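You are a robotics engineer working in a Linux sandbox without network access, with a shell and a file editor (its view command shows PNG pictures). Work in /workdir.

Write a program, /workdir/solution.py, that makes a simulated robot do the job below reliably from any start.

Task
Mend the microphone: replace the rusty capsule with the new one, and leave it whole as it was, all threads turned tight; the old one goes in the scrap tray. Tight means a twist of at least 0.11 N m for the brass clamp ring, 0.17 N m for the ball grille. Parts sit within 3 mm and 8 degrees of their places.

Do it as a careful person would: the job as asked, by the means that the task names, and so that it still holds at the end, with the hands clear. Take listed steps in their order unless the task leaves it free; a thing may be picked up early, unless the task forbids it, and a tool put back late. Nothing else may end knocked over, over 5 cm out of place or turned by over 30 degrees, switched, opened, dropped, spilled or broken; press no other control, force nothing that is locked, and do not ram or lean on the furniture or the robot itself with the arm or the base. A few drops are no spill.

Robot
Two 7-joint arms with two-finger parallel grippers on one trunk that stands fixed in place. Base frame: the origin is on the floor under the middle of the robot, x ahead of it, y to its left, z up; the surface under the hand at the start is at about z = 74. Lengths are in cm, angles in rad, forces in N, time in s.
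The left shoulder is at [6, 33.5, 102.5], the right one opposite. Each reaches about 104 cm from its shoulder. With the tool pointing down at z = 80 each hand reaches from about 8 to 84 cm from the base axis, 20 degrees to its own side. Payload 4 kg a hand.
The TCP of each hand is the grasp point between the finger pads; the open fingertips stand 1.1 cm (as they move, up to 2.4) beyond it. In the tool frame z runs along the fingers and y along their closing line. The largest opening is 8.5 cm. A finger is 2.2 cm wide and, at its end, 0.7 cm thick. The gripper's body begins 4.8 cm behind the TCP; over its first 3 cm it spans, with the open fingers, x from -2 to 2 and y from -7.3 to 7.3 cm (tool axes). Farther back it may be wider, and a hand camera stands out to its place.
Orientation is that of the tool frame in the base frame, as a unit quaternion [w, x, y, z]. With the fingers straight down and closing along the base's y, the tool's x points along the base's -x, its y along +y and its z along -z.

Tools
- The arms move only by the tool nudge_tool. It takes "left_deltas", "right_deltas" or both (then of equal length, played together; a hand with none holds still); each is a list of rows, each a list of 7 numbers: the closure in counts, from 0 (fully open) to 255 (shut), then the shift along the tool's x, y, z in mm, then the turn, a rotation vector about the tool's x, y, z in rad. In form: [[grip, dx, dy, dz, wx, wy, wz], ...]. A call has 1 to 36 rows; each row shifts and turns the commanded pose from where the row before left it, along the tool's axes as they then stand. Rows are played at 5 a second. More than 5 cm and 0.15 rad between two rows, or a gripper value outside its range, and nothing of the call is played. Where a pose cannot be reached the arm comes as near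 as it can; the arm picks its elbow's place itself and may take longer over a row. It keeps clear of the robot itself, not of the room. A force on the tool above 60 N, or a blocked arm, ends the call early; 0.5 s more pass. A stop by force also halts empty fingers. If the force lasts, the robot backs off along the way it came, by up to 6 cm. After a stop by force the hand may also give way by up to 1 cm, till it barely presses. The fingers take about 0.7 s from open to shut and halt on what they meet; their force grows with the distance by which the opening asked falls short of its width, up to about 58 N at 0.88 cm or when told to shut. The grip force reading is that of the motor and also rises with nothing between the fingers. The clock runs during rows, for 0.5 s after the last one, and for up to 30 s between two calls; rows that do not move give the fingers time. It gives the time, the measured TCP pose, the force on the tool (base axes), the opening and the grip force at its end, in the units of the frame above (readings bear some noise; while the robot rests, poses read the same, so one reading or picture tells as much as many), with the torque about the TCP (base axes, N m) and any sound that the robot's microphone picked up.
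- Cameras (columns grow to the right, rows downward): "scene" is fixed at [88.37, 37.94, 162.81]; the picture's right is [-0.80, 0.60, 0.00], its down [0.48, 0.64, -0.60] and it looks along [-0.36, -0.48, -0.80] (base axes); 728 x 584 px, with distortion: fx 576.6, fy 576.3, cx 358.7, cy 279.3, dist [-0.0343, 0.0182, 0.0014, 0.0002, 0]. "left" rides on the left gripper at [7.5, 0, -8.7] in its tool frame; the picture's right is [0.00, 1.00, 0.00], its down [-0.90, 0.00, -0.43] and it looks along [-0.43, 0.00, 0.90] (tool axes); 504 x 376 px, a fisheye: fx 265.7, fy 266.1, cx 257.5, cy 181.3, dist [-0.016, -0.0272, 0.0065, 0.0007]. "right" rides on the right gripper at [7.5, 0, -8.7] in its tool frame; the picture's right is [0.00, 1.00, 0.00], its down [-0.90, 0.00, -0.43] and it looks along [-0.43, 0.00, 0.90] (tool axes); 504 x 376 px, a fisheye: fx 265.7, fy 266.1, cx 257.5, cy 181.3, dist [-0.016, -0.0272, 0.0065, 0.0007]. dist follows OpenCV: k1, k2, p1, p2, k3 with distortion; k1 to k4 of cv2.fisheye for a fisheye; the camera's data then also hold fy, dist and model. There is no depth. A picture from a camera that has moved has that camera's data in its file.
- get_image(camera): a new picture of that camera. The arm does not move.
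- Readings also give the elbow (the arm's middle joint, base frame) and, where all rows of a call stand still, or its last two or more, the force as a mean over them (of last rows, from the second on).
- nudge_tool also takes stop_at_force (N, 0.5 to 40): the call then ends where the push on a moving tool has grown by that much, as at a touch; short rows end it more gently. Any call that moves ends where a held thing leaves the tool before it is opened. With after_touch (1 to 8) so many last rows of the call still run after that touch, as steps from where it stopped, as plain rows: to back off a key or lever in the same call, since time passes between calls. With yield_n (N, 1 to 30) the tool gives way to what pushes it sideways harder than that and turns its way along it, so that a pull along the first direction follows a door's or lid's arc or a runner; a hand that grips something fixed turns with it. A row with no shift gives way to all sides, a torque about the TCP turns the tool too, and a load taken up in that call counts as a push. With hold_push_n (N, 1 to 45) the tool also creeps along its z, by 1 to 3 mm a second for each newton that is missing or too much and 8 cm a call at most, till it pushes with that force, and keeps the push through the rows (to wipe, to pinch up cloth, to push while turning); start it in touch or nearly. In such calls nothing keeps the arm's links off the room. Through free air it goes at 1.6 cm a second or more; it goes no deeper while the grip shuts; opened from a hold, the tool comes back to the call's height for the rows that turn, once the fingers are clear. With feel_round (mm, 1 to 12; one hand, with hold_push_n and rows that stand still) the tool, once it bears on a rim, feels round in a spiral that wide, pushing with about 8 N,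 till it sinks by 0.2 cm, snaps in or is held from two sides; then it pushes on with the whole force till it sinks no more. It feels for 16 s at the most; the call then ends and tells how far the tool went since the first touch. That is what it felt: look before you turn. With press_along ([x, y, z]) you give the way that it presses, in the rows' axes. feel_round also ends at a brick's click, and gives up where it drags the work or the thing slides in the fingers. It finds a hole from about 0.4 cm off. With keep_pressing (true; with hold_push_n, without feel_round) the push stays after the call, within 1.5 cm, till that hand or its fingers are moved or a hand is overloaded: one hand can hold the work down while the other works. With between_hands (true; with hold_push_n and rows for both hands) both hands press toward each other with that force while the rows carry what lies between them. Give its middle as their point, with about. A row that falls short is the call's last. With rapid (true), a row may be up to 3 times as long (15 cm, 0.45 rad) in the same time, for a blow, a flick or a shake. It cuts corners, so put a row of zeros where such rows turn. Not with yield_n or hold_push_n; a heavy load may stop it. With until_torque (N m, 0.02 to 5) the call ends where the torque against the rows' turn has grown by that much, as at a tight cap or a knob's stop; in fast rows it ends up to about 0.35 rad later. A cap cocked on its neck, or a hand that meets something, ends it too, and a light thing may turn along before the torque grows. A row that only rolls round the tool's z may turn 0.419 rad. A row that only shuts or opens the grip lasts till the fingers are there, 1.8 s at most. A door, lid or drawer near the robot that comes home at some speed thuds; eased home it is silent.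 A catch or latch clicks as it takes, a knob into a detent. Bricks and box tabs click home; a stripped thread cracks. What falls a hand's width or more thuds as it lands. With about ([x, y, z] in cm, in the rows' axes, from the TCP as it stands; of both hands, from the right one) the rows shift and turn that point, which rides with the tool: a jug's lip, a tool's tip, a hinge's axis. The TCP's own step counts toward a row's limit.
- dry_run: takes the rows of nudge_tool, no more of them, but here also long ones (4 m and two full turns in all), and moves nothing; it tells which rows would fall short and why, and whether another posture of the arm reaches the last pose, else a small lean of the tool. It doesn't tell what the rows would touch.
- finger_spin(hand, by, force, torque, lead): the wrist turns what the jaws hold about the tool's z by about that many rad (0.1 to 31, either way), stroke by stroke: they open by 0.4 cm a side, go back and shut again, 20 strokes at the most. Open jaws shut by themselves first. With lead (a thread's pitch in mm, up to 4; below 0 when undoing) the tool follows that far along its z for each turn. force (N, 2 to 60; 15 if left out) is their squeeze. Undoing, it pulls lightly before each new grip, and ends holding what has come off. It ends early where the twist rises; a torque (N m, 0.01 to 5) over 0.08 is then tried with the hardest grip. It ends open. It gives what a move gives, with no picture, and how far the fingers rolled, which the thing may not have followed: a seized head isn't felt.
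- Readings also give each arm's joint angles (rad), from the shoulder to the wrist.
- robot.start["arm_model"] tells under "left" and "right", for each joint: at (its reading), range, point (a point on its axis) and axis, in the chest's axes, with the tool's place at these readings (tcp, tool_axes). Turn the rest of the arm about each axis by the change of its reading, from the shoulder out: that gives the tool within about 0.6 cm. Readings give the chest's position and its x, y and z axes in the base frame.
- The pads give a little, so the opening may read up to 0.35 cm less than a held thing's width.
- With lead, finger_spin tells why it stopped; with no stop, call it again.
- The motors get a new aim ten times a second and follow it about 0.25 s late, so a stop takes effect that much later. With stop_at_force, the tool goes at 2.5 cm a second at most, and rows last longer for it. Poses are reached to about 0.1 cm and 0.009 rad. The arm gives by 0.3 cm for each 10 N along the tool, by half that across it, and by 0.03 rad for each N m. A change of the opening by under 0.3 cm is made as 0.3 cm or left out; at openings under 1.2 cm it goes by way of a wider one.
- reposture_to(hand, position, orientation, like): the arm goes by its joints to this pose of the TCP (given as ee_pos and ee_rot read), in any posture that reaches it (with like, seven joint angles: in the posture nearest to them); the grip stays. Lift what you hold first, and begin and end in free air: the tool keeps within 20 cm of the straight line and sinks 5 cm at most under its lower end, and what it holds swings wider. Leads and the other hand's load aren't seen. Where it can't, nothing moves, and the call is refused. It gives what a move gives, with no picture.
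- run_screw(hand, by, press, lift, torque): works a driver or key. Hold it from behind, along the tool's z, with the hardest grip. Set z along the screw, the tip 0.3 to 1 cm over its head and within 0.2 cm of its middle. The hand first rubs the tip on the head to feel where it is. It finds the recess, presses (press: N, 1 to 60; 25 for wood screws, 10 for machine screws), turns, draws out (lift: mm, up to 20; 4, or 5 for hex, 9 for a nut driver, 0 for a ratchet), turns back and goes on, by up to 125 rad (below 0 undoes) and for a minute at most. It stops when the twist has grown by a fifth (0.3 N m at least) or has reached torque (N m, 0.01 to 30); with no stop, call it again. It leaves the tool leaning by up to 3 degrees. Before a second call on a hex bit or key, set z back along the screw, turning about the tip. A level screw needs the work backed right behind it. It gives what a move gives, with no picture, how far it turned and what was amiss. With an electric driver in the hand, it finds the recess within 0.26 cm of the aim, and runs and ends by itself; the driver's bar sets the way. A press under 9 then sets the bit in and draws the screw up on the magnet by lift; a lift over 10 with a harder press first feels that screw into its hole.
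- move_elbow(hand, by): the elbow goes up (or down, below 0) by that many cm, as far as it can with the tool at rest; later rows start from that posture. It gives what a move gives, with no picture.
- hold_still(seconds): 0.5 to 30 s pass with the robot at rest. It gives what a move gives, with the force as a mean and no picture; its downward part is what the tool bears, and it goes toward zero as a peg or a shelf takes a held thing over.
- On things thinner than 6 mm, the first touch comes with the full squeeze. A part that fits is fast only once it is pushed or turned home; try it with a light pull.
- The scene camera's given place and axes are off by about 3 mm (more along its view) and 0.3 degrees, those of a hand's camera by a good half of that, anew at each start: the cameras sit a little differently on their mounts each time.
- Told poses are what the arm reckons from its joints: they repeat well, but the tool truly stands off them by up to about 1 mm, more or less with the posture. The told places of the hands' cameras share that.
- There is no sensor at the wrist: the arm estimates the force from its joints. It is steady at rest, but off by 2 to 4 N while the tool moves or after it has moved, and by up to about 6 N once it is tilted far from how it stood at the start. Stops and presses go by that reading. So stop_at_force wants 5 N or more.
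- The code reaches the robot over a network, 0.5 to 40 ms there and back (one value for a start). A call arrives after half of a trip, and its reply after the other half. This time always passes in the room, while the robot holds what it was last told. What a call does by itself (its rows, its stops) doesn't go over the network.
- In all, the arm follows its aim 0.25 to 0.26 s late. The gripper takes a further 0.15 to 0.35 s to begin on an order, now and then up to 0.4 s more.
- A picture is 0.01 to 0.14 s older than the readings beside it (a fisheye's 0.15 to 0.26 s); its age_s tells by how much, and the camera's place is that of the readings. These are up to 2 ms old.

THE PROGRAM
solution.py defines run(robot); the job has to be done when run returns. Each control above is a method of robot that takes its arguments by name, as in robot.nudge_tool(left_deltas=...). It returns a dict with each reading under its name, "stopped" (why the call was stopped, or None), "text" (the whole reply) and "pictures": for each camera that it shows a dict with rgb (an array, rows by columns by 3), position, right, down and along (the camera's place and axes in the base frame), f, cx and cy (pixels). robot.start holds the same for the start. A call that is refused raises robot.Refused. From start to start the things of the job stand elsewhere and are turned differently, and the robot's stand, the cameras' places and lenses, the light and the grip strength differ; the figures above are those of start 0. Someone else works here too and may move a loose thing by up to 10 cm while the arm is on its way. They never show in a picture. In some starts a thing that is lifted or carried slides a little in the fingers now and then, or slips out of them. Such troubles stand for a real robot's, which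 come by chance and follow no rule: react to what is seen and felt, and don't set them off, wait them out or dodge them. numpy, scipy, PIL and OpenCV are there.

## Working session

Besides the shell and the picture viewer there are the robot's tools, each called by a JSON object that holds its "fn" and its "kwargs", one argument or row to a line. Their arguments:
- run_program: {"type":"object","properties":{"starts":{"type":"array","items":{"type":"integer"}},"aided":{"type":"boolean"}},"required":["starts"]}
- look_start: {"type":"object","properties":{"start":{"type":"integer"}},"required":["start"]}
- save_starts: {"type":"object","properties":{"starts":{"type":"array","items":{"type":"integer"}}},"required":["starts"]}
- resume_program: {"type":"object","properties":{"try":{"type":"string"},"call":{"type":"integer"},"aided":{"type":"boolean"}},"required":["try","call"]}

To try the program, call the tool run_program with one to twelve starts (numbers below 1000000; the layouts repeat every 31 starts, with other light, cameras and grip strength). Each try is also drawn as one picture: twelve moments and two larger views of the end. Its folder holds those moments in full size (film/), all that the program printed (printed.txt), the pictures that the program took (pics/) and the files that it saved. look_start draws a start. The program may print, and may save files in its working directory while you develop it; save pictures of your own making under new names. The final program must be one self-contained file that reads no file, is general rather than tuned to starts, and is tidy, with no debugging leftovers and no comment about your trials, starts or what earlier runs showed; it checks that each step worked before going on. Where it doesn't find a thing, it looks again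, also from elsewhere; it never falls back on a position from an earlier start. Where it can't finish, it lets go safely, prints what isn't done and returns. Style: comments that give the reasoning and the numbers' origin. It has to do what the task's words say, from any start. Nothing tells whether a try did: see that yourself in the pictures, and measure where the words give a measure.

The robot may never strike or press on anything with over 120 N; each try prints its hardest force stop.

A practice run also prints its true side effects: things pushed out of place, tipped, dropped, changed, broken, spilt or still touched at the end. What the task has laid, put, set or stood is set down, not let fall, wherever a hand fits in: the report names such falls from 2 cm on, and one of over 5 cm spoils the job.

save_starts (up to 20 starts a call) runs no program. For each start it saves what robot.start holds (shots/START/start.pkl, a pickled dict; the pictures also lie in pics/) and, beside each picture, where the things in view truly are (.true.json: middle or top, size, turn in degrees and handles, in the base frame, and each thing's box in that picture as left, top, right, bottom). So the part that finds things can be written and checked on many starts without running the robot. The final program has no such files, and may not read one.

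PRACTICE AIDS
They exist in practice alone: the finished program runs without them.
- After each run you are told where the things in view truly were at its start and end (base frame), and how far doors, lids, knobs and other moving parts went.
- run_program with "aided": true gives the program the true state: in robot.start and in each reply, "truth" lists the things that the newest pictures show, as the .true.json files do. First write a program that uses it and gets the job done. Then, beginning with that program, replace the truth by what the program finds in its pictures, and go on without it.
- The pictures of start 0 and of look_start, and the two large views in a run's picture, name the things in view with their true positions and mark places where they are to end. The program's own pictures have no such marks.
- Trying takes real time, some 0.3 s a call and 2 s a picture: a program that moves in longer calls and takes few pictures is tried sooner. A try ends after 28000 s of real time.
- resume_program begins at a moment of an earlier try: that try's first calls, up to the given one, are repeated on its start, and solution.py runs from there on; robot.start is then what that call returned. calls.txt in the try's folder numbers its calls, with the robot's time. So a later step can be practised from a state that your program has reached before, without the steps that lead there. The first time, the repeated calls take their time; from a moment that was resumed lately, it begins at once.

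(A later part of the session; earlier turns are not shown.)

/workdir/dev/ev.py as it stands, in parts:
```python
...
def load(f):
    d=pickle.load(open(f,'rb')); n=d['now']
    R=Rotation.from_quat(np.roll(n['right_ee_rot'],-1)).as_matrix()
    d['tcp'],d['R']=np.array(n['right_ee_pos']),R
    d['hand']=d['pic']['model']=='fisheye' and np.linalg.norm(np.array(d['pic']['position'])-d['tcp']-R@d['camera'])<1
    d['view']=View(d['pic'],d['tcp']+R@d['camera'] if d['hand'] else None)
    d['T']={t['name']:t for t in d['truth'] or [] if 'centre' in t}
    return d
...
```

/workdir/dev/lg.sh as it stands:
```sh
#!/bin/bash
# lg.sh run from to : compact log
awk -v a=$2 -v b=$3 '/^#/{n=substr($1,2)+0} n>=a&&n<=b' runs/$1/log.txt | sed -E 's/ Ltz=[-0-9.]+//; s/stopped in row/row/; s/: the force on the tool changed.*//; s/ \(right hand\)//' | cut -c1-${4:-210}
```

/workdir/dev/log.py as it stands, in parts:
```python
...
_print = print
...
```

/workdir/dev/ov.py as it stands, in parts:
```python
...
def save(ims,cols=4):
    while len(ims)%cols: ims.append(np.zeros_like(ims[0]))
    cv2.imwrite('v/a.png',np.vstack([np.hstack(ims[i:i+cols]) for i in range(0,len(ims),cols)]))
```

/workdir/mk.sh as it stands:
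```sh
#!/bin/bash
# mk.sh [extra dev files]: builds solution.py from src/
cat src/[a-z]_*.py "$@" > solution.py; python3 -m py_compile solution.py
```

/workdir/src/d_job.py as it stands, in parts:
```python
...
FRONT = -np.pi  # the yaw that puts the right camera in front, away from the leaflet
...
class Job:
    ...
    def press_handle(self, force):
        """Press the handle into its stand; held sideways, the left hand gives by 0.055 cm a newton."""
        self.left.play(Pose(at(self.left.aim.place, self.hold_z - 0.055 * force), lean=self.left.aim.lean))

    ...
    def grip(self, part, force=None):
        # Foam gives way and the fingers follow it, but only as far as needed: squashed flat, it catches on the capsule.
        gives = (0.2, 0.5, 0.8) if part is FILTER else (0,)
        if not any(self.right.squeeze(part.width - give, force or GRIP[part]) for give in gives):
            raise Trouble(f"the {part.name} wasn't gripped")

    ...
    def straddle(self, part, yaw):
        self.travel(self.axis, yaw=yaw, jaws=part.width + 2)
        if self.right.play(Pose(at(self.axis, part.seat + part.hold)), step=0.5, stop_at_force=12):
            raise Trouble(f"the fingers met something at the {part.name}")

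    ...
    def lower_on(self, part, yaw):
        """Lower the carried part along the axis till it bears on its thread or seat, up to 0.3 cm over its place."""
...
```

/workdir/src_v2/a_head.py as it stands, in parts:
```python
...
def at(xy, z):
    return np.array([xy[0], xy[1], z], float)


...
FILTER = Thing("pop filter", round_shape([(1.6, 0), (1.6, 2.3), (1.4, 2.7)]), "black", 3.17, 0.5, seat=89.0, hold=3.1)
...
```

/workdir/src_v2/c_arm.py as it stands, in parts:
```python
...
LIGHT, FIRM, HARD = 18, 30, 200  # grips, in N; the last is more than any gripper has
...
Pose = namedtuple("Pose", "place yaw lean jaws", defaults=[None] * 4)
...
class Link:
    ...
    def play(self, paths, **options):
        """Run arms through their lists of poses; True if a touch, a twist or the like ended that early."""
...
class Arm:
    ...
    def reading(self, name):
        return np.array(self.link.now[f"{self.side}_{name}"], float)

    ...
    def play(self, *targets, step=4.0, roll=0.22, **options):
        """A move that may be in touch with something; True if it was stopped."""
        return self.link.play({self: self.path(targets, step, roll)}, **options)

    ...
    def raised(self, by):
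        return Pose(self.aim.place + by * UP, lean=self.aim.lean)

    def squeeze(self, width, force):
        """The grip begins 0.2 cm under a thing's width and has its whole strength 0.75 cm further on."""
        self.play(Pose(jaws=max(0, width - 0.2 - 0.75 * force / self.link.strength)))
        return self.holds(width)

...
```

```bash
cd /workdir; grep -l "still fast" runs/*/printed.txt | tr '\n' ' '; echo; grep -h "heard" runs/*/log.txt | sed -E 's/^#[0-9]+ t=[0-9.]+ \([0-9]+\) ([^ ]+) .*\{(heard[^}]*)\}.*/\1 \2/' | sed -E 's/\/.* heard/ heard/' | sort | uniq -c | sort -rn | head -20; echo; grep -h "remove:filter/take_off:filter R" runs/03[14]*/log.txt | cut -c1-220 | head -40
```

```text
runs/025_start118/printed.txt runs/030_start207/printed.txt runs/031_start215/printed.txt runs/034_start235/printed.txt 
     53 scrap heard: pop
     52 mount:capsule heard: snap
     12 unplug:capsule heard: pop
      4 pull_capsule heard: pop
      1 mount:filter heard: thud
      1 mount:capsule heard: thud
      1 insert_capsule heard: snap
      1 #157 t=291.8 (6)  R p=[56.08,-19.1,85.74] j7=0.95 f=[0.4,1.2,-1.2] tz=-0.13 w=2.75 ff=0.1 Lz=115.07 Lfz=0.5 Ltz=-0.14 {heard: thud} TRUTH N[54.3,-13.5,75.1]y120t95 B[54.8,-18.3,74.9]y40t180
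      1 #120 t=238.7 (8)  R p=[63.09,-11.06,85.71] j7=-1.16 f=[0.4,-0.4,0.2] tz=-0.08 w=2.79 ff=0.1 Lz=115.06 Lfz=0.0 Ltz=-0.09 {heard: thud} TRUTH F[53.7,-47.5,75.4]y0t0 N[56.6,-35.3,75.1]y9t95 B[66.9,-6.7,75.9]y53t15
      1 #105 t=198.8 pull_capsule/both R p=[58.97,-4.03,92.27] j7=-0.03 f=[1.2,0.0,0.2] tz=0.05 w=1.96 ff=57.9 L p=[59.03,-4.05,83.29] j7=2.67 f=[-1.0,2.4,12.6] tz=-0.12 w=3.17 ff=57.5 {heard: pop}

#42 t=101.4 (12) remove:filter/take_off:filter R p=[64.21,5.91,96.12] j7=-0.59 f=[-0.5,0.3,0.0] tz=0.19 w=3.17 ff=24.2 Lz=83.26 Lfz=8.1 Ltz=-0.14 TRUTH F[64.1,6.0,94.4]y98t3
#43 t=107.9 (12) remove:filter/take_off:filter R p=[63.89,-14.06,96.18] j7=-0.27 f=[-0.1,-0.4,-1.2] tz=0.13 w=3.2 ff=36.2 Lz=83.21 Lfz=7.1 Ltz=0.0 TRUTH F[64.0,-14.1,94.5]y-165t0 R[64.1,-14.1,88.3]y90t0
#40 t=90.8 (13) remove:filter/take_off:filter R p=[59.01,1.01,96.16] j7=-0.53 f=[0.2,-0.7,-1.1] tz=-0.18 w=3.16 ff=24.7 Lz=83.22 Lfz=9.8 Ltz=-0.17 TRUTH F[59.0,1.0,94.4]y87t1
#41 t=104.1 (13) remove:filter/take_off:filter R p=[58.97,-9.0,96.11] j7=-0.36 f=[0.2,-1.6,0.2] tz=-0.02 w=3.16 ff=27.2 Lz=83.45 Lfz=11.1 Ltz=-0.04 TRUTH F[59.0,-9.0,94.4]y91t0
#42 t=93.0 (16) remove:filter/take_off:filter R p=[63.89,-3.91,96.01] j7=-0.43 f=[2.6,-1.6,0.0] tz=-0.18 w=3.15 ff=21.6 Lz=83.31 Lfz=3.2 Ltz=0.1 TRUTH F[64.1,-3.9,94.4]y90t1
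#40 t=91.8 (12) remove:filter/take_off:filter R p=[64.22,-3.98,96.04] j7=-0.48 f=[-2.9,1.0,0.8] tz=0.05 w=3.15 ff=22.0 Lz=83.26 Lfz=2.0 Ltz=0.06 TRUTH F[64.1,-3.9,94.3]y89t0
#186 t=375.6 (10) mount:filter/remove:filter/take_off:filter R p=[64.06,-4.04,92.24] j7=-0.46 f=[-3.4,0.3,-4.2] tz=-0.06 w=3.15 ff=24.0 Lz=83.52 Lfz=-2.8 Ltz=0.21 STOP stopped in row 4 (right hand): the force on the tool
#197 t=386.7 (14) mount:filter/remove:filter/take_off:filter R p=[64.08,-4.03,96.15] j7=-0.45 f=[-1.1,0.0,-0.7] tz=-0.04 w=3.15 ff=21.9 Lz=83.4 Lfz=2.6 Ltz=-0.16 TRUTH F[64.1,-4.0,94.4]y89t1 H[64.1,-4.0,82.0]y89t0
#41 t=104.4 (10) remove:filter/take_off:filter R p=[59.0,-9.06,96.11] j7=-0.37 f=[-0.3,0.5,1.3] tz=0.07 w=3.19 ff=23.0 Lz=83.25 Lfz=9.6 Ltz=-0.22 TRUTH F[59.0,-9.1,94.4]y102t0 R[59.1,-9.0,88.3]y90t0
#41 t=105.0 (12) remove:filter/take_off:filter R p=[58.96,-3.9,96.17] j7=-0.46 f=[0.5,-0.2,-1.1] tz=-0.02 w=3.17 ff=24.9 Lz=83.22 Lfz=6.1 Ltz=-0.03 TRUTH F[59.0,-3.9,94.5]y82t0
#38 t=94.1 (14) remove:filter/take_off:filter R p=[64.11,0.97,96.07] j7=-0.47 f=[0.4,0.2,-0.3] tz=0.01 w=3.17 ff=24.4 Lz=83.21 Lfz=8.5 Ltz=-0.2 TRUTH F[64.1,1.0,94.3]y91t0
#40 t=94.1 (15) remove:filter/take_off:filter R p=[64.11,1.03,96.06] j7=-0.45 f=[0.9,0.7,-0.4] tz=-0.02 w=3.16 ff=19.4 Lz=83.19 Lfz=7.6 Ltz=-0.61 TRUTH F[64.1,1.1,94.3]y90t0
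#41 t=101.9 (15) remove:filter/take_off:filter R p=[58.96,-8.92,96.09] j7=-0.38 f=[-1.9,0.1,1.2] tz=-0.05 w=3.2 ff=23.0 Lz=83.17 Lfz=6.7 Ltz=0.01 TRUTH F[59.0,-8.9,94.4]y79t0
#45 t=105.1 (15) remove:filter/take_off:filter R p=[58.94,-4.25,96.1] j7=-0.43 f=[-1.1,0.2,-0.3] tz=-0.15 w=3.16 ff=26.9 Lz=83.19 Lfz=7.7 Ltz=-0.09 TRUTH F[59.0,-4.2,94.4]y91t0
#40 t=99.3 (16) remove:filter/take_off:filter R p=[64.1,5.9,95.42] j7=-0.59 f=[0.1,-1.3,-0.8] tz=0.01 w=3.17 ff=15.7 Lz=83.29 Lfz=8.9 Ltz=-0.34 TRUTH F[64.2,6.0,93.6]y90t2
#38 t=91.3 (14) remove:filter/take_off:filter R p=[63.92,-3.86,95.41] j7=-0.45 f=[1.5,-2.4,-1.2] tz=-0.01 w=3.15 ff=14.8 Lz=83.28 Lfz=4.4 Ltz=-0.26 TRUTH F[64.0,-3.9,93.7]y89t0
#41 t=102.6 (11) remove:filter/take_off:filter R p=[59.15,-9.09,95.42] j7=-0.37 f=[1.2,-0.7,0.1] tz=0.04 w=3.16 ff=11.7 Lz=83.26 Lfz=6.5 Ltz=-0.05 TRUTH F[59.1,-9.1,93.7]y93t0
#45 t=105.2 (16) remove:filter/take_off:filter R p=[58.83,-4.08,95.48] j7=-0.45 f=[-2.0,0.2,-0.7] tz=-0.12 w=3.16 ff=19.9 Lz=83.31 Lfz=6.4 Ltz=0.12 TRUTH F[59.0,-4.0,93.7]y90t0
#45 t=112.3 (13) remove:filter/take_off:filter R p=[63.9,-14.1,95.41] j7=-0.27 f=[-0.6,-0.5,0.0] tz=0.04 w=3.19 ff=18.4 Lz=83.2 Lfz=7.6 Ltz=-0.12 TRUTH F[64.1,-14.1,93.6]y107t0
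#38 t=92.3 (12) remove:filter/take_off:filter R p=[58.98,6.04,95.36] j7=-0.62 f=[0.1,1.9,-2.2] tz=-0.18 w=3.16 ff=16.8 Lz=83.19 Lfz=9.6 Ltz=0.21 TRUTH F[59.0,6.0,93.7]y94t0
#43 t=109.1 (11) remove:filter/take_off:filter R p=[58.97,-13.94,95.45] j7=-0.28 f=[-0.9,-1.6,-0.2] tz=-0.03 w=3.2 ff=18.4 Lz=83.35 Lfz=6.8 Ltz=-0.16 TRUTH F[59.0,-14.1,93.7]y102t0
#40 t=91.3 (15) remove:filter/take_off:filter R p=[59.06,6.03,92.22] j7=-0.62 f=[-1.9,-2.0,-2.2] tz=0.04 w=3.17 ff=9.6 Lz=83.33 Lfz=1.4 Ltz=-0.06 STOP stopped in row 4 (right hand): the force on the tool changed by as mu
#51 t=102.0 (16) remove:filter/take_off:filter R p=[59.0,5.99,92.33] j7=-0.62 f=[-1.0,-3.4,-2.1] tz=0.03 w=3.17 ff=10.7 Lz=83.48 Lfz=0.7 Ltz=-0.07 STOP stopped in row 4 (right hand): the force on the tool changed by as m
#62 t=112.7 (13) remove:filter/take_off:filter R p=[58.97,6.06,92.2] j7=-0.62 f=[-0.6,-0.9,-2.3] tz=0.12 w=3.17 ff=10.6 Lz=83.26 Lfz=1.8 Ltz=-0.08 STOP stopped in row 4 (right hand): the force on the tool changed by as m
#73 t=124.0 (15) remove:filter/take_off:filter R p=[58.91,6.07,95.34] j7=-0.62 f=[-0.1,-2.1,-1.1] tz=0.0 w=3.17 ff=9.7 Lz=83.23 Lfz=8.7 Ltz=-0.12 TRUTH F[59.1,6.1,93.6]y90t1 R[59.0,6.0,88.3]y90t0
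#42 t=96.0 (14) remove:filter/take_off:filter R p=[68.87,-9.0,95.36] j7=-0.32 f=[-0.4,-0.3,-1.2] tz=0.05 w=3.16 ff=20.0 Lz=83.19 Lfz=6.1 Ltz=0.41 TRUTH F[69.2,-9.1,93.7]y92t0
#38 t=94.2 (13) remove:filter/take_off:filter R p=[69.0,-14.17,95.35] j7=-0.32 f=[0.0,0.8,-0.5] tz=-0.31 w=3.16 ff=23.7 Lz=83.22 Lfz=6.8 Ltz=0.15 TRUTH F[69.1,-14.2,93.6]y90t0 R[69.0,-14.1,88.3]y90t0
#42 t=97.7 (18) remove:filter/take_off:filter R p=[63.88,0.97,95.37] j7=-0.47 f=[1.8,-0.2,0.5] tz=0.07 w=3.17 ff=16.2 Lz=83.27 Lfz=8.3 Ltz=-0.11 TRUTH F[64.0,1.0,93.6]y90t2 H[64.1,1.0,82.0]y90t0
#42 t=96.0 (14) remove:filter/take_off:filter R p=[69.2,-8.91,95.45] j7=-0.36 f=[1.5,-2.4,-0.1] tz=-0.07 w=3.16 ff=15.9 Lz=83.24 Lfz=4.8 Ltz=0.62 TRUTH F[69.0,-8.9,93.8]y96t0
```

```bash
cd /workdir; for s in 214 220 235 241; do echo == $s; for n in $(grep -B1 -E "left the fingers|left the tool" runs/034_start$s/log.txt | grep '^#' | cut -d' ' -f1 | tr -d '#' | uniq); do dev/lg.sh 034_start$s $((n-2)) $((n+2)) 250 | grep -v "fit \|find "; echo; done; done | head -90
```

```text
== 214
#177 t=360.3 (10) mount:filter/fetch:filter R p=[62.03,-34.47,77.15] j7=0.09 f=[0.5,-1.0,1.6] tz=0.17 w=5.19 ff=0.0 Lz=83.37 Lfz=-3.1
#178 t=361.5 (5) mount:filter/fetch:filter R p=[62.04,-34.47,77.18] j7=0.09 f=[0.9,-0.9,2.5] tz=0.15 w=2.73 ff=2.5 Lz=83.37 Lfz=-3.1 TRUTH F[62.1,-34.6,75.4]y85t0
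#179 t=364.2 (13) mount:filter/fetch:filter R p=[62.04,-34.5,77.13] j7=1.36 f=[0.2,-1.0,0.2] tz=0.0 w=4.41 ff=0.0 Lz=83.37 Lfz=-2.9
#180 t=366.2 (11) mount:filter/fetch:filter/grip:filter R p=[62.05,-34.48,77.16] j7=1.36 f=[0.6,-1.4,0.6] tz=-0.01 w=2.85 ff=1.6 Lz=83.37 Lfz=-3.0 STOP row 1: the held thing left the tool; the commanded pose is now the measured one TRUTH F[62.1,-34.5
#181 t=367.2 (5) mount:filter/fetch:filter R p=[62.07,-34.45,80.22] j7=1.37 f=[-0.2,-0.7,-1.2] tz=0.07 w=2.79 ff=2.1 Lz=83.37 Lfz=-3.2 TRUTH F[62.1,-34.5,78.4]y85t0

#178 t=361.5 (5) mount:filter/fetch:filter R p=[62.04,-34.47,77.18] j7=0.09 f=[0.9,-0.9,2.5] tz=0.15 w=2.73 ff=2.5 Lz=83.37 Lfz=-3.1 TRUTH F[62.1,-34.6,75.4]y85t0
#179 t=364.2 (13) mount:filter/fetch:filter R p=[62.04,-34.5,77.13] j7=1.36 f=[0.2,-1.0,0.2] tz=0.0 w=4.41 ff=0.0 Lz=83.37 Lfz=-2.9
#180 t=366.2 (11) mount:filter/fetch:filter/grip:filter R p=[62.05,-34.48,77.16] j7=1.36 f=[0.6,-1.4,0.6] tz=-0.01 w=2.85 ff=1.6 Lz=83.37 Lfz=-3.0 STOP row 1: the held thing left the tool; the commanded pose is now the measured one TRUTH F[62.1,-34.5
#181 t=367.2 (5) mount:filter/fetch:filter R p=[62.07,-34.45,80.22] j7=1.37 f=[-0.2,-0.7,-1.2] tz=0.07 w=2.79 ff=2.1 Lz=83.37 Lfz=-3.2 TRUTH F[62.1,-34.5,78.4]y85t0
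#182 t=371.2 (19) mount:filter/lower_on:filter/travel R p=[63.98,-4.07,97.67] j7=1.01 f=[0.1,-1.3,0.6] tz=0.0 w=2.79 ff=2.1 Lz=83.36 Lfz=-3.2 TRUTH F[64.1,-4.1,95.9]y86t0

#194 t=391.1 (12) mount:grille/fetch:grille R p=[70.52,-17.45,77.29] j7=1.16 f=[0.5,-2.3,0.5] tz=-0.06 w=6.39 ff=0.1 Lz=83.36 Lfz=-3.8
#195 t=392.8 (10) mount:grille/fetch:grille/grip:grille R p=[70.47,-17.4,77.24] j7=1.16 f=[1.7,-2.6,0.1] tz=-0.06 w=5.19 ff=36.7 Lz=83.36 Lfz=-3.6 TRUTH G[70.5,-17.4,76.9]y102t0
#196 t=393.7 (5) mount:grille/fetch:grille R p=[70.46,-17.35,80.21] j7=1.17 f=[2.2,-1.7,-1.5] tz=-0.07 w=5.25 ff=0.3 Lz=83.36 Lfz=-3.8 TRUTH G[70.6,-17.4,79.9]y102t0
PRINT Trouble: the ball grille has left the fingers.
#197 PIC scene  
#198 PIC right  

== 220
#166 t=349.8 (12) mount:filter/fetch:filter R p=[53.25,-34.04,77.07] j7=-0.65 f=[0.4,0.3,-0.1] tz=0.06 w=4.39 ff=0.0 Lz=83.34 Lfz=-0.4
#167 t=351.9 (10) mount:filter/fetch:filter/grip:filter R p=[53.29,-34.04,77.12] j7=-0.65 f=[-2.5,0.7,-1.8] tz=0.06 w=2.86 ff=1.5 Lz=83.34 Lfz=-0.3 TRUTH F[53.3,-34.0,75.4]y94t0
#168 t=352.8 (5) mount:filter/fetch:filter R p=[53.25,-34.05,80.08] j7=-0.68 f=[-0.1,2.3,-0.2] tz=0.07 w=2.86 ff=0.9 Lz=83.34 Lfz=-0.6 TRUTH F[53.3,-34.0,78.3]y94t0
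PRINT Trouble: the pop filter has left the fingers.
#169 PIC scene  F[53.3,-34.0,78.4]y94t0 R[59.0,-8.9,88.3]y-176t0
#170 PIC right  

== 235
#194 t=362.6 (6) mount:filter/fetch:filter R p=[65.3,-17.43,77.19] j7=0.26 f=[-1.0,-2.2,2.4] tz=0.02 w=2.43 ff=22.3 Lz=83.43 Lfz=3.6 TRUTH F[65.4,-17.4,75.4]y90t0
#195 t=365.3 (11) mount:filter/fetch:filter R p=[65.3,-17.46,77.1] j7=-1.08 f=[1.2,-0.7,-0.6] tz=0.08 w=4.42 ff=0.1 Lz=83.44 Lfz=4.1
#196 t=366.5 (6) mount:filter/fetch:filter/grip:filter R p=[65.29,-17.43,77.13] j7=-1.08 f=[1.4,-1.0,0.0] tz=0.05 w=2.82 ff=7.6 Lz=83.44 Lfz=4.1 TRUTH F[65.3,-17.4,75.4]y90t0
#197 t=367.5 (5) mount:filter/fetch:filter R p=[65.33,-17.46,80.15] j7=-1.09 f=[-0.3,-0.9,0.6] tz=0.07 w=3.2 ff=1.4 Lz=83.44 Lfz=4.2 STOP row 2: the held thing left the tool; the commanded pose is now the measured one TRUTH F[65.5,-17.4,75.4]y90t0
PRINT Trouble: the right arm row 2: the held thing left the tool; the commanded pose is now the measured one.
#198 PIC scene  R[59.0,6.1,88.3]y-155t0

#195 t=365.3 (11) mount:filter/fetch:filter R p=[65.3,-17.46,77.1] j7=-1.08 f=[1.2,-0.7,-0.6] tz=0.08 w=4.42 ff=0.1 Lz=83.44 Lfz=4.1
#196 t=366.5 (6) mount:filter/fetch:filter/grip:filter R p=[65.29,-17.43,77.13] j7=-1.08 f=[1.4,-1.0,0.0] tz=0.05 w=2.82 ff=7.6 Lz=83.44 Lfz=4.1 TRUTH F[65.3,-17.4,75.4]y90t0
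#197 t=367.5 (5) mount:filter/fetch:filter R p=[65.33,-17.46,80.15] j7=-1.09 f=[-0.3,-0.9,0.6] tz=0.07 w=3.2 ff=1.4 Lz=83.44 Lfz=4.2 STOP row 2: the held thing left the tool; the commanded pose is now the measured one TRUTH F[65.5,-17.4,75.4]y90t0
PRINT Trouble: the right arm row 2: the held thing left the tool; the commanded pose is now the measured one.
#198 PIC scene  R[59.0,6.1,88.3]y-155t0
#199 PIC right  R[59.0,6.1,88.3]y-156t0

#199 PIC right  R[59.0,6.1,88.3]y-156t0
#200 PIC left  
#201 t=372.0 (16) recover:filter/park/travel R p=[55.89,-12.0,97.62] j7=-0.33 f=[-0.4,-1.1,1.3] tz=0.07 w=2.82 ff=0.1 Lz=83.44 Lfz=1.5
PRINT Trouble: the pop filter has left the fingers.
#202 PIC scene  
#203 PIC right  

== 241
#58 t=144.0 (36) remove:ring/take_off:ring/unscrew:ring R p=[69.16,-8.86,90.15] j7=-2.52 f=[0.9,-2.1,1.0] tz=0.06 w=4.4 ff=0.1 Lz=83.24 Lfz=4.4 TRUTH R[69.1,-9.0,88.5]y-6t0 O[69.1,-9.0,89.3]y91t0 H[69.1,-9.0,82.0]y91t0
#59 t=145.6 (7) remove:ring/take_off:ring/unscrew:ring/grip:ring R p=[69.16,-8.87,90.18] j7=-2.52 f=[1.7,-2.5,0.6] tz=0.02 w=3.16 ff=33.5 Lz=83.24 Lfz=4.5
#60 t=151.8 (42) remove:ring/take_off:ring/unscrew:ring R p=[69.2,-8.9,90.84] j7=2.45 f=[1.1,-1.8,-0.7] tz=0.15 w=3.16 ff=33.5 Lz=83.24 Lfz=5.0 TRUTH R[69.1,-8.9,89.1]y-58t1 O[69.1,-8.9,89.3]y91t0
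#61 t=153.6 (9) remove:ring/take_off:ring R p=[69.17,-8.93,93.13] j7=2.46 f=[0.8,-1.9,-1.2] tz=-0.05 w=2.44 ff=0.0 Lz=83.24 Lfz=0.6 STOP row 5: the held thing left the tool; the commanded pose is now the measured one TRUTH R[69.1,-9.0,88.5]y-60t0 O[6
PRINT Trouble: the clamp ring has left the fingers.
#62 PIC scene  R[69.1,-9.0,88.5]y-59t0

#59 t=145.6 (7) remove:ring/take_off:ring/unscrew:ring/grip:ring R p=[69.16,-8.87,90.18] j7=-2.52 f=[1.7,-2.5,0.6] tz=0.02 w=3.16 ff=33.5 Lz=83.24 Lfz=4.5
#60 t=151.8 (42) remove:ring/take_off:ring/unscrew:ring R p=[69.2,-8.9,90.84] j7=2.45 f=[1.1,-1.8,-0.7] tz=0.15 w=3.16 ff=33.5 Lz=83.24 Lfz=5.0 TRUTH R[69.1,-8.9,89.1]y-58t1 O[69.1,-8.9,89.3]y91t0
#61 t=153.6 (9) remove:ring/take_off:ring R p=[69.17,-8.93,93.13] j7=2.46 f=[0.8,-1.9,-1.2] tz=-0.05 w=2.44 ff=0.0 Lz=83.24 Lfz=0.6 STOP row 5: the held thing left the tool; the commanded pose is now the measured one TRUTH R[69.1,-9.0,88.5]y-60t0 O[6
PRINT Trouble: the clamp ring has left the fingers.
#62 PIC scene  R[69.1,-9.0,88.5]y-59t0
#63 PIC right  R[69.1,-9.0,88.5]y-60t0
```

```bash
cd /workdir; dev/lg.sh 034_start214 196 204 250 | grep -v "fit \|find "; echo; n=$(grep -B1 "still fast" runs/025_start118/log.txt | head -1 | cut -d' ' -f1 | tr -d '#'); dev/lg.sh 025_start118 $((n-3)) $((n+1)) 250; cat runs/030_start207/printed.txt; sed -n 3p runs/034_start235/states.txt | cut -c1-700; sed -n 30,42p runs/034_start235/calls.txt | cut -c1-150
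```

```text
#196 t=393.7 (5) mount:grille/fetch:grille R p=[70.46,-17.35,80.21] j7=1.17 f=[2.2,-1.7,-1.5] tz=-0.07 w=5.25 ff=0.3 Lz=83.36 Lfz=-3.8 TRUTH G[70.6,-17.4,79.9]y102t0
PRINT Trouble: the ball grille has left the fingers.
#197 PIC scene  
#198 PIC right  
#199 PIC left  G[70.6,-17.4,79.8]y102t0
#200 t=396.0 (6) recover:grille R p=[70.47,-17.38,80.22] j7=1.17 f=[2.0,-1.6,-0.9] tz=-0.09 w=7.29 ff=0.0 Lz=83.36 Lfz=-3.7 TRUTH G[70.6,-17.4,76.9]y101t0
#201 t=396.8 (3) recover:grille/press_handle L p=[64.04,-3.99,83.36] j7=2.48 f=[1.4,1.6,-3.9] tz=-0.15 w=3.15 ff=37.0
#202 t=398.5 (8) recover:grille/travel R p=[70.48,-17.4,95.53] j7=1.23 f=[0.3,-1.9,-0.3] tz=0.17 w=7.29 ff=0.1 Lz=83.36 Lfz=-3.8 TRUTH F[64.0,-4.0,90.4]y85t0
#203 t=400.7 (9) mount:grille/fetch:grille/search/travel R p=[70.5,-17.44,95.45] j7=-0.28 f=[-0.7,-0.6,0.5] tz=0.1 w=8.49 ff=0.1 Lz=83.36 Lfz=-3.9
#204 PIC right mount:grille/fetch:grille/search 

#33 t=81.6 (13) remove:filter/take_off:filter/straddle:filter/travel R p=[58.95,6.01,95.47] j7=-0.62 f=[1.0,0.4,1.0] tz=0.05 w=5.19 ff=0.0 Lz=83.31 Lfz=1.4
#34 t=83.7 (10) remove:filter/take_off:filter/straddle:filter R p=[59.03,6.05,91.66] j7=-0.61 f=[2.5,-0.1,1.9] tz=0.06 w=5.19 ff=0.0 Lz=83.31 Lfz=1.3
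#35 t=85.8 (15) remove:filter/take_off:filter/grip:filter R p=[59.03,6.06,91.71] j7=-0.61 f=[2.3,-0.8,0.7] tz=0.1 w=3.16 ff=46.0 Lz=83.31 Lfz=1.2
#36 t=87.1 (12) remove:filter/take_off:filter R p=[59.02,6.0,92.22] j7=-0.61 f=[1.9,-0.3,-2.0] tz=0.02 w=3.16 ff=46.5 Lz=83.8 Lfz=-0.3 STOP row 4
PRINT Trouble: the pop filter is still fast.
#37 PIC scene  F[59.0,6.0,90.9]y90t0 R[59.0,6.0,88.8]y90t0
Trouble: the clamp ring is still fast.
Trouble: the clamp ring has jammed after 5.3 rad.
Trouble: the clamp ring isn't where it was.
The clamp ring is tight: 0.39 N m after 13.0 rad.
Trouble: the ball grille has slid in the fingers.
Trouble: the right arm fell short.
Trouble: the right arm fell short.
The ball grille is tight: 0.35 N m after 15.7 rad.
The microphone is mended.
_RESUME = {'call':35,'step':3,'job':{'camera':np.array([7.52181, -0.06266, -9.03853]),'places':{STAND:np.array([58.9861, 6.05406]),BLOCK:np.array([57.01463, -10.74827]),TRAY:np.array([58.48939, 28.24411]),NEW:np.array([57.01463, -10.74827]),GRILLE:np.array([66.5, -7.0])},'stack':[NECK,OLD,RING,FILTER],'axis':np.array([58.98211, 6.0516]),'held':None,'way_in':[Pose(np.array([58.9861, 26.05406, 110.0]),1.5707963267948966,np.array([-0.7854, 0.0, 0.0]),None),Pose(np.array([58.9861, 18.05406, 96.0]),1.5707963267948966,np.array([-1.5708, 0.0, 0.0]),None),Pose(np.array([58.9861, 11.05406, 84.8]),1.5707963267948966,np.array([-1.5708, 0.0, 0.0]),None)],'hold_z':83.23,'left_offset':np.array([0.04589, 0
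30 75.6 s nudge_tool
31 76.0 s get_image
32 77.4 s nudge_tool
33 79.1 s nudge_tool
34 81.7 s nudge_tool
35 83.0 s nudge_tool
36 83.8 s nudge_tool
37 86.3 s nudge_tool
38 88.2 s nudge_tool
39 89.9 s nudge_tool
40 91.3 s nudge_tool
41 91.6 s get_image
42 92.0 s get_image
```

```bash
cd /workdir; python3 - <<'EOF'
import pickle,numpy as np
from PIL import Image
ims=[]
for n in (41,42,43):
    d=pickle.load(open(f'runs/034_start235/p{n:03d}.pkl','rb')); ims.append(Image.fromarray(d['pic']['rgb']))
W=sum(i.width for i in ims[1:])*3//2; out=Image.new('RGB',(W,376*3//2)); x=0
for i in ims[1:]: out.paste(i.resize((i.width*3//2,i.height*3//2),Image.LANCZOS),(x,0)); x+=i.width*3//2
out.save('v/a.png')
EOF
```

```text
(no output)
```

View /workdir/v/a.png

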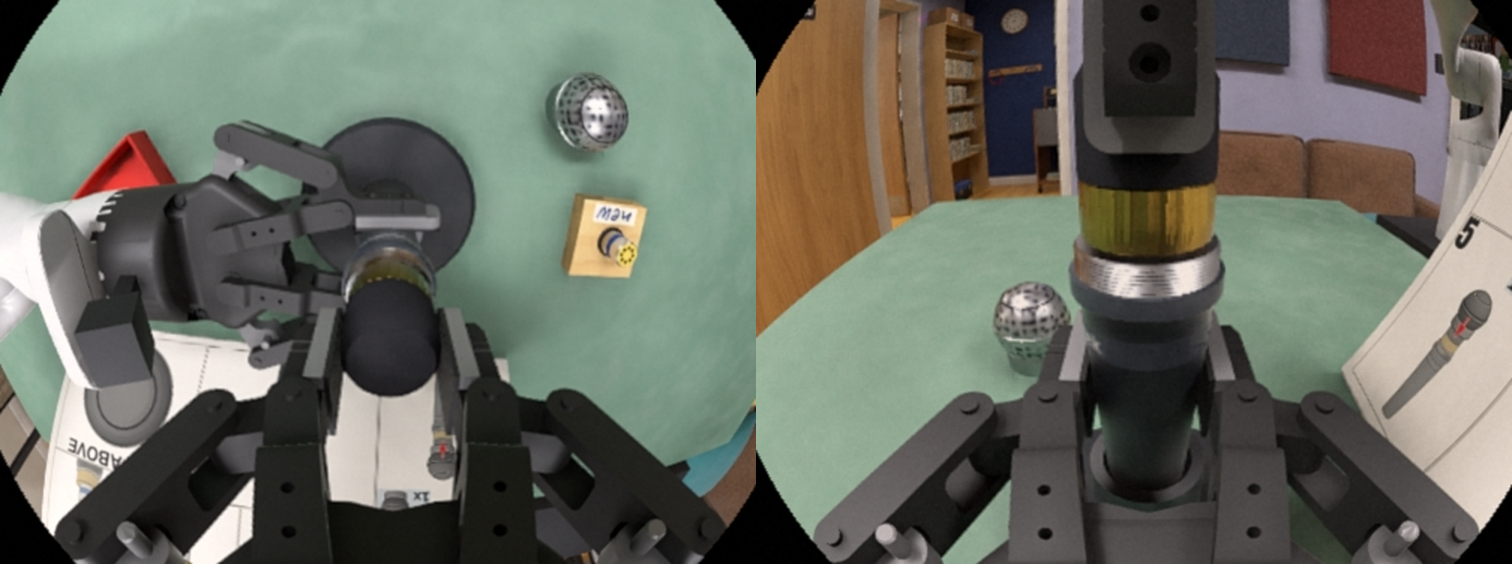

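```bash
cd /workdir; sed -n 3p runs/034_start235/states.txt > dev/state.py; cat > dev/stick.py <<'EOF'

def _tz(job, name):
    for t in job.link.now.get('truth', []):
        if t['name'] == name and 'centre' in t: return t['centre']
def experiment(job):
    arm, left = job.right, job.left
    rng = np.random.default_rng(1)
    for i in range(16):
        job.press_handle(20)
        dx, dy = (0, 0) if i < 4 else rng.uniform(-0.15, 0.15, 2)
        force = (0, 0, 25, 0)[i % 4]
        arm.play(Pose(at(job.axis + (dx, dy), 92.1), FRONT, jaws=5.17), step=1)
        arm.squeeze(3.17 - 0.2, force)
        rest, z0, ff = arm.force, arm.place[2], arm.reading('finger_force')
        out = []
        for s in range(6):
            arm.play(arm.raised(0.15 if s < 4 else 0.3), step=0.15)
            out.append(f"{rest[2] - arm.force[2]:.0f}N/{arm.place[2] - z0:.2f}/L{left.place[2]:.2f}")
            if s >= 2 and rest[2] - arm.force[2] < 4 and arm.place[2] - z0 > 0.35: break
        else:
            arm.play(Pose(yaw=arm.aim.yaw + 0.3)); out.append(f"twist {rest[2] - arm.force[2]:.0f}N/{arm.place[2] - z0:.2f} tz{arm.twist:.2f}")
        _print(i, f"d=({dx:.2f},{dy:.2f}) ff={ff} lat={rest[:2]}", *out, _tz(job, 'black pop filter'))
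        arm.play(Pose(at(job.axis + (dx, dy), 92.1)), Pose(jaws=5.17), step=0.3)
EOF
./mk.sh dev/log.py dev/state.py dev/stick.py; tail -c 300 dev/state.py
```

```text
None)],'hold_z':83.23,'left_offset':np.array([0.04589, 0.11717])},'strength':27.1,'aims':[Pose(np.array([59.06, 6.15, 83.26]),1.5707963267948968,np.array([-1.5768, 0.00157, -0.00157]),0.38379310344827555),Pose(np.array([66.52, -6.96, 77.16]),-3.1395920545710463,np.array([0.0, -0.002, -0.0]),6.75)]}
```

{"fn": "resume_program", "kwargs": {
  "try": "034_start235",
  "call": 35,
  "aided": true
}}

```text
start 235: the program ran to its end; ended at 224 s after 144 calls; force stops 0; side effects: mr handle is still touched; picture: runs/035_start235/film.png
truly, at the start (base frame, cm): new capsule middle [57.1, -10.9, 76.7], turned 87.0 degrees; ball grille middle [59.0, 6.0, 89.7], turned 90.0 degrees; scrap tray top [58.6, 28.0, 74.4], turned 120.0 degrees; microphone leaflet middle [37.3, 17.2, 87.3], turned 86.0 degrees; capsule block middle [57.1, -10.9, 74.9], turned 87.0 degrees; microphone handle middle [59.0, 6.0, 82.0], turned 90.0 degrees; service stand middle [59.0, 6.0, 76.8], turned 90.0 degrees; scrap tray middle [58.6, 28.0, 75.2], turned 120.0 degrees
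truly, at the end (base frame, cm): black pop filter middle [59.0, 6.5, 90.4], turned -55.0 degrees; new capsule middle [57.1, -10.9, 76.7], turned 87.0 degrees; brass clamp ring middle [59.0, 6.5, 88.3], turned 101.0 degrees; ball grille middle [66.1, -5.7, 76.9], turned 87.0 degrees; microphone handle middle [59.1, 6.5, 82.0], turned 101.0 degrees; service stand middle [59.1, 6.5, 76.8], turned 98.0 degrees; capsule block middle [57.1, -10.9, 74.9], turned 87.0 degrees; scrap tray middle [58.6, 28.0, 75.2], turned 120.0 degrees; microphone leaflet middle [37.3, 17.2, 87.3], turned 86.0 degrees
0 d=(0.00,0.00) ff=0.6 lat=[15.4 -1.8] 1N/0.07/L82.52 2N/0.10/L82.53 6N/0.11/L82.54 3N/0.19/L82.26 6N/0.26/L82.28 5N/0.46/L82.28 twist 6N/0.68 tz0.05 None
1 d=(0.00,0.00) ff=13.2 lat=[0.  0.6] 1N/0.01/L82.09 2N/0.10/L82.10 2N/0.17/L82.10 2N/0.36/L82.11 None
2 d=(0.00,0.00) ff=25.9 lat=[-0.1  0. ] 1N/0.00/L82.09 2N/0.13/L82.11 2N/0.27/L82.12 2N/0.44/L82.13 None
3 d=(0.00,0.00) ff=13.2 lat=[-1.4  1.2] 1N/0.00/L82.07 3N/0.08/L82.08 3N/0.17/L82.08 3N/0.29/L82.08 2N/0.61/L82.09 None
4 d=(0.00,0.14) ff=13.8 lat=[0.3 1.2] 1N/0.02/L82.04 1N/0.12/L82.08 1N/0.34/L82.14 2N/0.57/L82.15 None
5 d=(-0.11,0.13) ff=13.5 lat=[0.3 0.6] 2N/0.01/L82.06 3N/0.05/L82.09 4N/0.15/L82.09 4N/0.38/L82.10 6N/0.61/L82.10 6N/0.93/L82.10 twist 4N/1.09 tz0.00 None
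6 d=(-0.06,-0.02) ff=26.6 lat=[-1.5  1. ] 1N/0.00/L82.08 2N/0.05/L82.08 3N/0.18/L82.09 2N/0.38/L82.09 None
7 d=(0.10,-0.03) ff=13.5 lat=[-0.4  1.3] 1N/0.00/L82.07 2N/0.09/L82.08 2N/0.24/L82.08 2N/0.31/L82.08 3N/0.70/L82.09 None
8 d=(0.01,-0.14) ff=13.7 lat=[0.2 2.7] 1N/0.00/L82.09 2N/0.02/L82.09 2N/0.18/L82.09 2N/0.36/L82.10 None
9 d=(0.08,0.01) ff=13.6 lat=[0.7 1.6] 1N/0.00/L82.06 3N/0.03/L82.07 4N/0.09/L82.08 3N/0.27/L82.10 6N/0.57/L82.12 6N/0.88/L82.13 twist 3N/1.04 tz0.02 None
10 d=(-0.05,0.09) ff=25.5 lat=[-1.1  0. ] 0N/0.04/L82.08 2N/0.16/L82.12 3N/0.28/L82.13 3N/0.41/L82.13 None
11 d=(-0.06,-0.01) ff=13.2 lat=[0.8 2.6] 1N/0.01/L82.08 3N/0.08/L82.09 3N/0.13/L82.10 3N/0.32/L82.12 2N/0.68/L82.13 None
12 d=(-0.11,-0.03) ff=13.3 lat=[1.  1.4] 1N/0.00/L82.06 2N/0.11/L82.08 2N/0.20/L82.10 2N/0.35/L82.10 2N/0.65/L82.11 None
13 d=(-0.09,-0.07) ff=12.9 lat=[-0.4  0.1] 1N/0.00/L82.07 3N/0.08/L82.07 3N/0.14/L82.07 3N/0.31/L82.07 2N/0.66/L82.08 None
14 d=(0.08,-0.07) ff=26.2 lat=[0.2 1.6] 2N/0.00/L82.07 4N/0.08/L82.07 4N/0.17/L82.07 3N/0.38/L82.09 None
15 d=(-0.00,0.14) ff=13.1 lat=[-0.1  1.9] 1N/0.04/L82.10 2N/0.20/L82.14 2N/0.48/L82.14 None
real 1011 s, cpu 1 s
```

```bash
cd /workdir; cat > dev/stick.py <<'EOF'

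def _snd(job):
    s, job.link.sounds = job.link.sounds, ''
    return s
def _pullf(job, label):
    arm, left = job.right, job.left
    rest, z0, ff = arm.force, arm.place[2], arm.reading('finger_force')
    out = []
    for s in range(9):
        arm.play(arm.raised(0.15), step=0.15)
        out.append(f"{rest[2] - arm.force[2]:.0f}N/{arm.place[2] - z0:.2f}/L{left.place[2]:.2f}{_snd(job)}")
        if s >= 2 and rest[2] - arm.force[2] < 4 and arm.place[2] - z0 > 0.35: break
    _print(label, f"ff={ff} lat={rest[:2]}", *out)
    arm.play(Pose(at(job.axis, 92.1)), Pose(jaws=5.17), step=0.3)
def _fast(job, label):
    arm, left = job.right, job.left
    stopped = arm.play(Pose(at(job.axis, 94.0)), step=0.5, stop_at_force=15)
    _print(label, 'continuous', stopped, arm.place, left.place[2], _snd(job))
    if stopped:
        job.press_handle(10); _pullf(job, '   then')
    else:
        arm.play(Pose(at(job.axis, 92.1)), Pose(jaws=5.17), step=0.3)
def experiment(job):
    arm, left = job.right, job.left
    job.press_handle(10)
    job.straddle(FILTER, FRONT)
    job.grip(FILTER)
    _pullf(job, 'first')
    for i in range(4):
        job.press_handle(10); job.grip(FILTER); _fast(job, f'again {i}')
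    for n in (1, 2, 3, 4):
        job.press_handle(10); arm.squeeze(3.17, 25); rest = arm.force[2]
        arm.play(arm.raised(-0.15 * n - 0.1), step=0.15); f = arm.force[2] - rest; snd = _snd(job)
        arm.play(Pose(at(job.axis, 92.1)), Pose(jaws=5.17), step=0.3)
        job.grip(FILTER)
        _pullf(job, f'after a push of {f:.0f} N {snd}')
EOF
./mk.sh dev/log.py dev/state.py dev/stick.py
```

```text
(no output)
```

{"fn": "resume_program", "kwargs": {
  "try": "034_start235",
  "call": 35,
  "aided": true
}}

```text
start 235: the program ran to its end; ended at 173 s after 70 calls; force stops 0; side effects: mr handle is still touched; picture: runs/036_start235/film.png
truly, at the start (base frame, cm): new capsule middle [57.1, -10.9, 76.7], turned 87.0 degrees; ball grille middle [59.0, 6.0, 89.7], turned 90.0 degrees; scrap tray top [58.6, 28.0, 74.4], turned 120.0 degrees; microphone leaflet middle [37.3, 17.2, 87.3], turned 86.0 degrees; capsule block middle [57.1, -10.9, 74.9], turned 87.0 degrees; microphone handle middle [59.0, 6.0, 82.0], turned 90.0 degrees; service stand middle [59.0, 6.0, 76.8], turned 90.0 degrees; scrap tray middle [58.6, 28.0, 75.2], turned 120.0 degrees
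truly, at the end (base frame, cm): black pop filter middle [59.0, 6.0, 90.4], turned 90.0 degrees; new capsule middle [57.1, -10.9, 76.7], turned 87.0 degrees; brass clamp ring middle [59.0, 6.0, 88.3], turned 90.0 degrees; ball grille middle [66.5, -7.0, 76.9], turned 100.0 degrees; scrap tray top [58.6, 28.0, 74.4], turned 120.0 degrees; microphone handle middle [59.0, 6.0, 82.0], turned 90.0 degrees; service stand middle [59.0, 6.0, 76.8], turned 90.0 degrees; capsule block middle [57.1, -10.9, 74.9], turned 87.0 degrees; scrap tray middle [58.6, 28.0, 75.2], turned 120.0 degrees; microphone leaflet middle [37.3, 17.2, 87.3], turned 86.0 degrees
first ff=10.4 lat=[ 0.5 -2.4] 2N/0.01/L83.25 4N/0.01/L83.25 11N/0.01/L83.25 1N/0.51/L83.24
again 0 continuous False [59.03  6.03 93.98] 83.2 
again 1 continuous False [59.06  6.01 94.1 ] 83.19 
again 2 continuous False [59.06  6.07 94.1 ] 83.19 
again 3 continuous True [59.07  5.97 92.38] 83.31 
   then ff=11.3 lat=[-0.4 -1.1] 2N/0.00/L83.18 6N/0.01/L83.18 -4N/0.37/L83.16
after a push of 3 N  ff=10.9 lat=[ 0.2 -3.6] 1N/0.04/L83.16 1N/0.31/L83.16 0N/0.37/L83.16
after a push of 6 N  ff=13.6 lat=[ 1.  -2.6] -0N/0.06/L83.15 0N/0.27/L83.15 -0N/0.36/L83.15
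after a push of 6 N  ff=13.3 lat=[-2.2 -2.6] 1N/0.02/L83.15 1N/0.28/L83.15 2N/0.44/L83.15
after a push of 9 N  ff=3.5 lat=[-0.4 -3.6] 1N/0.01/L83.15 2N/0.03/L83.15 5N/0.14/L83.15 5N/0.34/L83.15 4N/0.56/L83.15
real 563 s, cpu 0 s
```

```bash
cd /workdir; python3 - <<'EOF'
s=open('dev/stick.py').read()
s=s[:s.index('def experiment')]+'''def _test(job, label):
    arm, left = job.right, job.left
    job.press_handle(12)
    arm.play(Pose(at(job.axis, 92.1)), step=0.3)
    job.grip(FILTER, LIGHT)
    rest, z0, ff = arm.force, arm.place[2], arm.reading('finger_force')
    out = []
    for s in range(8):
        arm.play(arm.raised(0.15), step=0.15)
        out.append(f"{rest[2] - arm.force[2]:.0f}N/{arm.place[2] - z0:.2f}{_snd(job)}")
        if s >= 2 and rest[2] - arm.force[2] < 4 and arm.place[2] - z0 > 0.35: break
    _print(label, f"ff={ff} lat={rest[:2]}", *out)
    arm.play(Pose(at(job.axis, 95.5)), step=1)
    job.held = job.stack.pop()
def experiment(job):
    arm, left = job.right, job.left
    job.press_handle(10)
    job.straddle(FILTER, FRONT)
    _test(job, 'first')
    for i, extra in enumerate((0, 0, 0.5, 0, 0.5, 0.8, 0, 0.8, 0.3)):
        job.lower_on(FILTER, arm.aim.yaw)
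        rest, z = arm.force[2], arm.place[2]
        if extra: arm.play(arm.raised(-extra), step=0.15)
        label = f'down to {z:.2f} then {extra}: {arm.place[2]:.2f} {arm.force[2] - rest:.0f} N {_snd(job)} |'
        arm.play(Pose(jaws=5.17))
        _test(job, label)
'''
open('dev/stick.py','w').write(s)
EOF
./mk.sh dev/log.py dev/state.py dev/stick.py
```

```text
(no output)
```

{"fn": "resume_program", "kwargs": {
  "try": "034_start235",
  "call": 35,
  "aided": true
}}

```text
start 235: the program ran to its end; ended at 246 s after 133 calls; force stops 0; side effects: mr handle is still touched; mr foam is still touched; mr scrap is still touched; picture: runs/037_start235/film.png
truly, at the start (base frame, cm): new capsule middle [57.1, -10.9, 76.7], turned 87.0 degrees; ball grille middle [59.0, 6.0, 89.7], turned 90.0 degrees; scrap tray top [58.6, 28.0, 74.4], turned 120.0 degrees; microphone leaflet middle [37.3, 17.2, 87.3], turned 86.0 degrees; capsule block middle [57.1, -10.9, 74.9], turned 87.0 degrees; microphone handle middle [59.0, 6.0, 82.0], turned 90.0 degrees; service stand middle [59.0, 6.0, 76.8], turned 90.0 degrees; scrap tray middle [58.6, 28.0, 75.2], turned 120.0 degrees
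truly, at the end (base frame, cm): black pop filter middle [59.1, 6.1, 93.7], turned 90.0 degrees; new capsule middle [57.1, -10.9, 76.7], turned 87.0 degrees; brass clamp ring middle [59.1, 6.0, 88.3], turned 90.0 degrees; ball grille middle [66.5, -7.0, 76.9], turned 100.0 degrees; rusty capsule middle [59.1, 6.0, 89.3], turned 89.0 degrees; microphone handle middle [59.0, 6.0, 82.0], turned 89.0 degrees; service stand middle [59.0, 6.0, 76.8], turned 90.0 degrees; capsule block middle [57.1, -10.9, 74.9], turned 87.0 degrees; scrap tray middle [58.6, 28.0, 75.2], turned 120.0 degrees; microphone leaflet middle [37.3, 17.2, 87.3], turned 86.0 degrees
first ff=21.5 lat=[-0.8 -0.8] 2N/0.00 7N/0.00 11N/0.00 2N/1.08
down to 92.11 then 0: 92.11 0 N  | ff=26.6 lat=[-0.1 -2.8] 1N/0.12 1N/0.23 1N/0.38
down to 92.04 then 0: 92.04 0 N  | ff=21.8 lat=[-0.1 -2.2] 2N/0.00 2N/0.31 2N/0.42
down to 92.09 then 0.5: 92.08 5 N heard: popheard: snap | ff=27.2 lat=[-0.1 -4.5] 3N/-0.01 4N/-0.01 4N/0.38 3N/0.52
down to 92.09 then 0: 92.09 0 N  | ff=21.6 lat=[ 0.  -3.5] 0N/0.00 4N/0.00 7N/0.00 2N/0.52
down to 92.21 then 0.5: 92.21 6 N  | ff=26.9 lat=[-2.1 -3.6] 4N/0.00 1N/0.21 2N/0.34 3N/0.61
down to 92.18 then 0.8: 92.18 11 N  | ff=21.8 lat=[ 0.9 -1.5] 2N/0.00 6N/0.02 0N/0.51
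down to 92.11 then 0: 92.11 0 N  | ff=27.0 lat=[-1.  -2.1] 1N/0.11 2N/0.23 1N/0.41
down to 92.11 then 0.8: 92.11 9 N  | ff=21.4 lat=[-0.7 -1. ] 1N/0.01 2N/0.32 1N/0.46
down to 92.10 then 0.3: 92.10 4 N  | ff=21.3 lat=[-2. -2.] -0N/0.00 4N/0.00 7N/0.00 12N/0.01 -2N/0.96
real 1314 s, cpu 1 s
```

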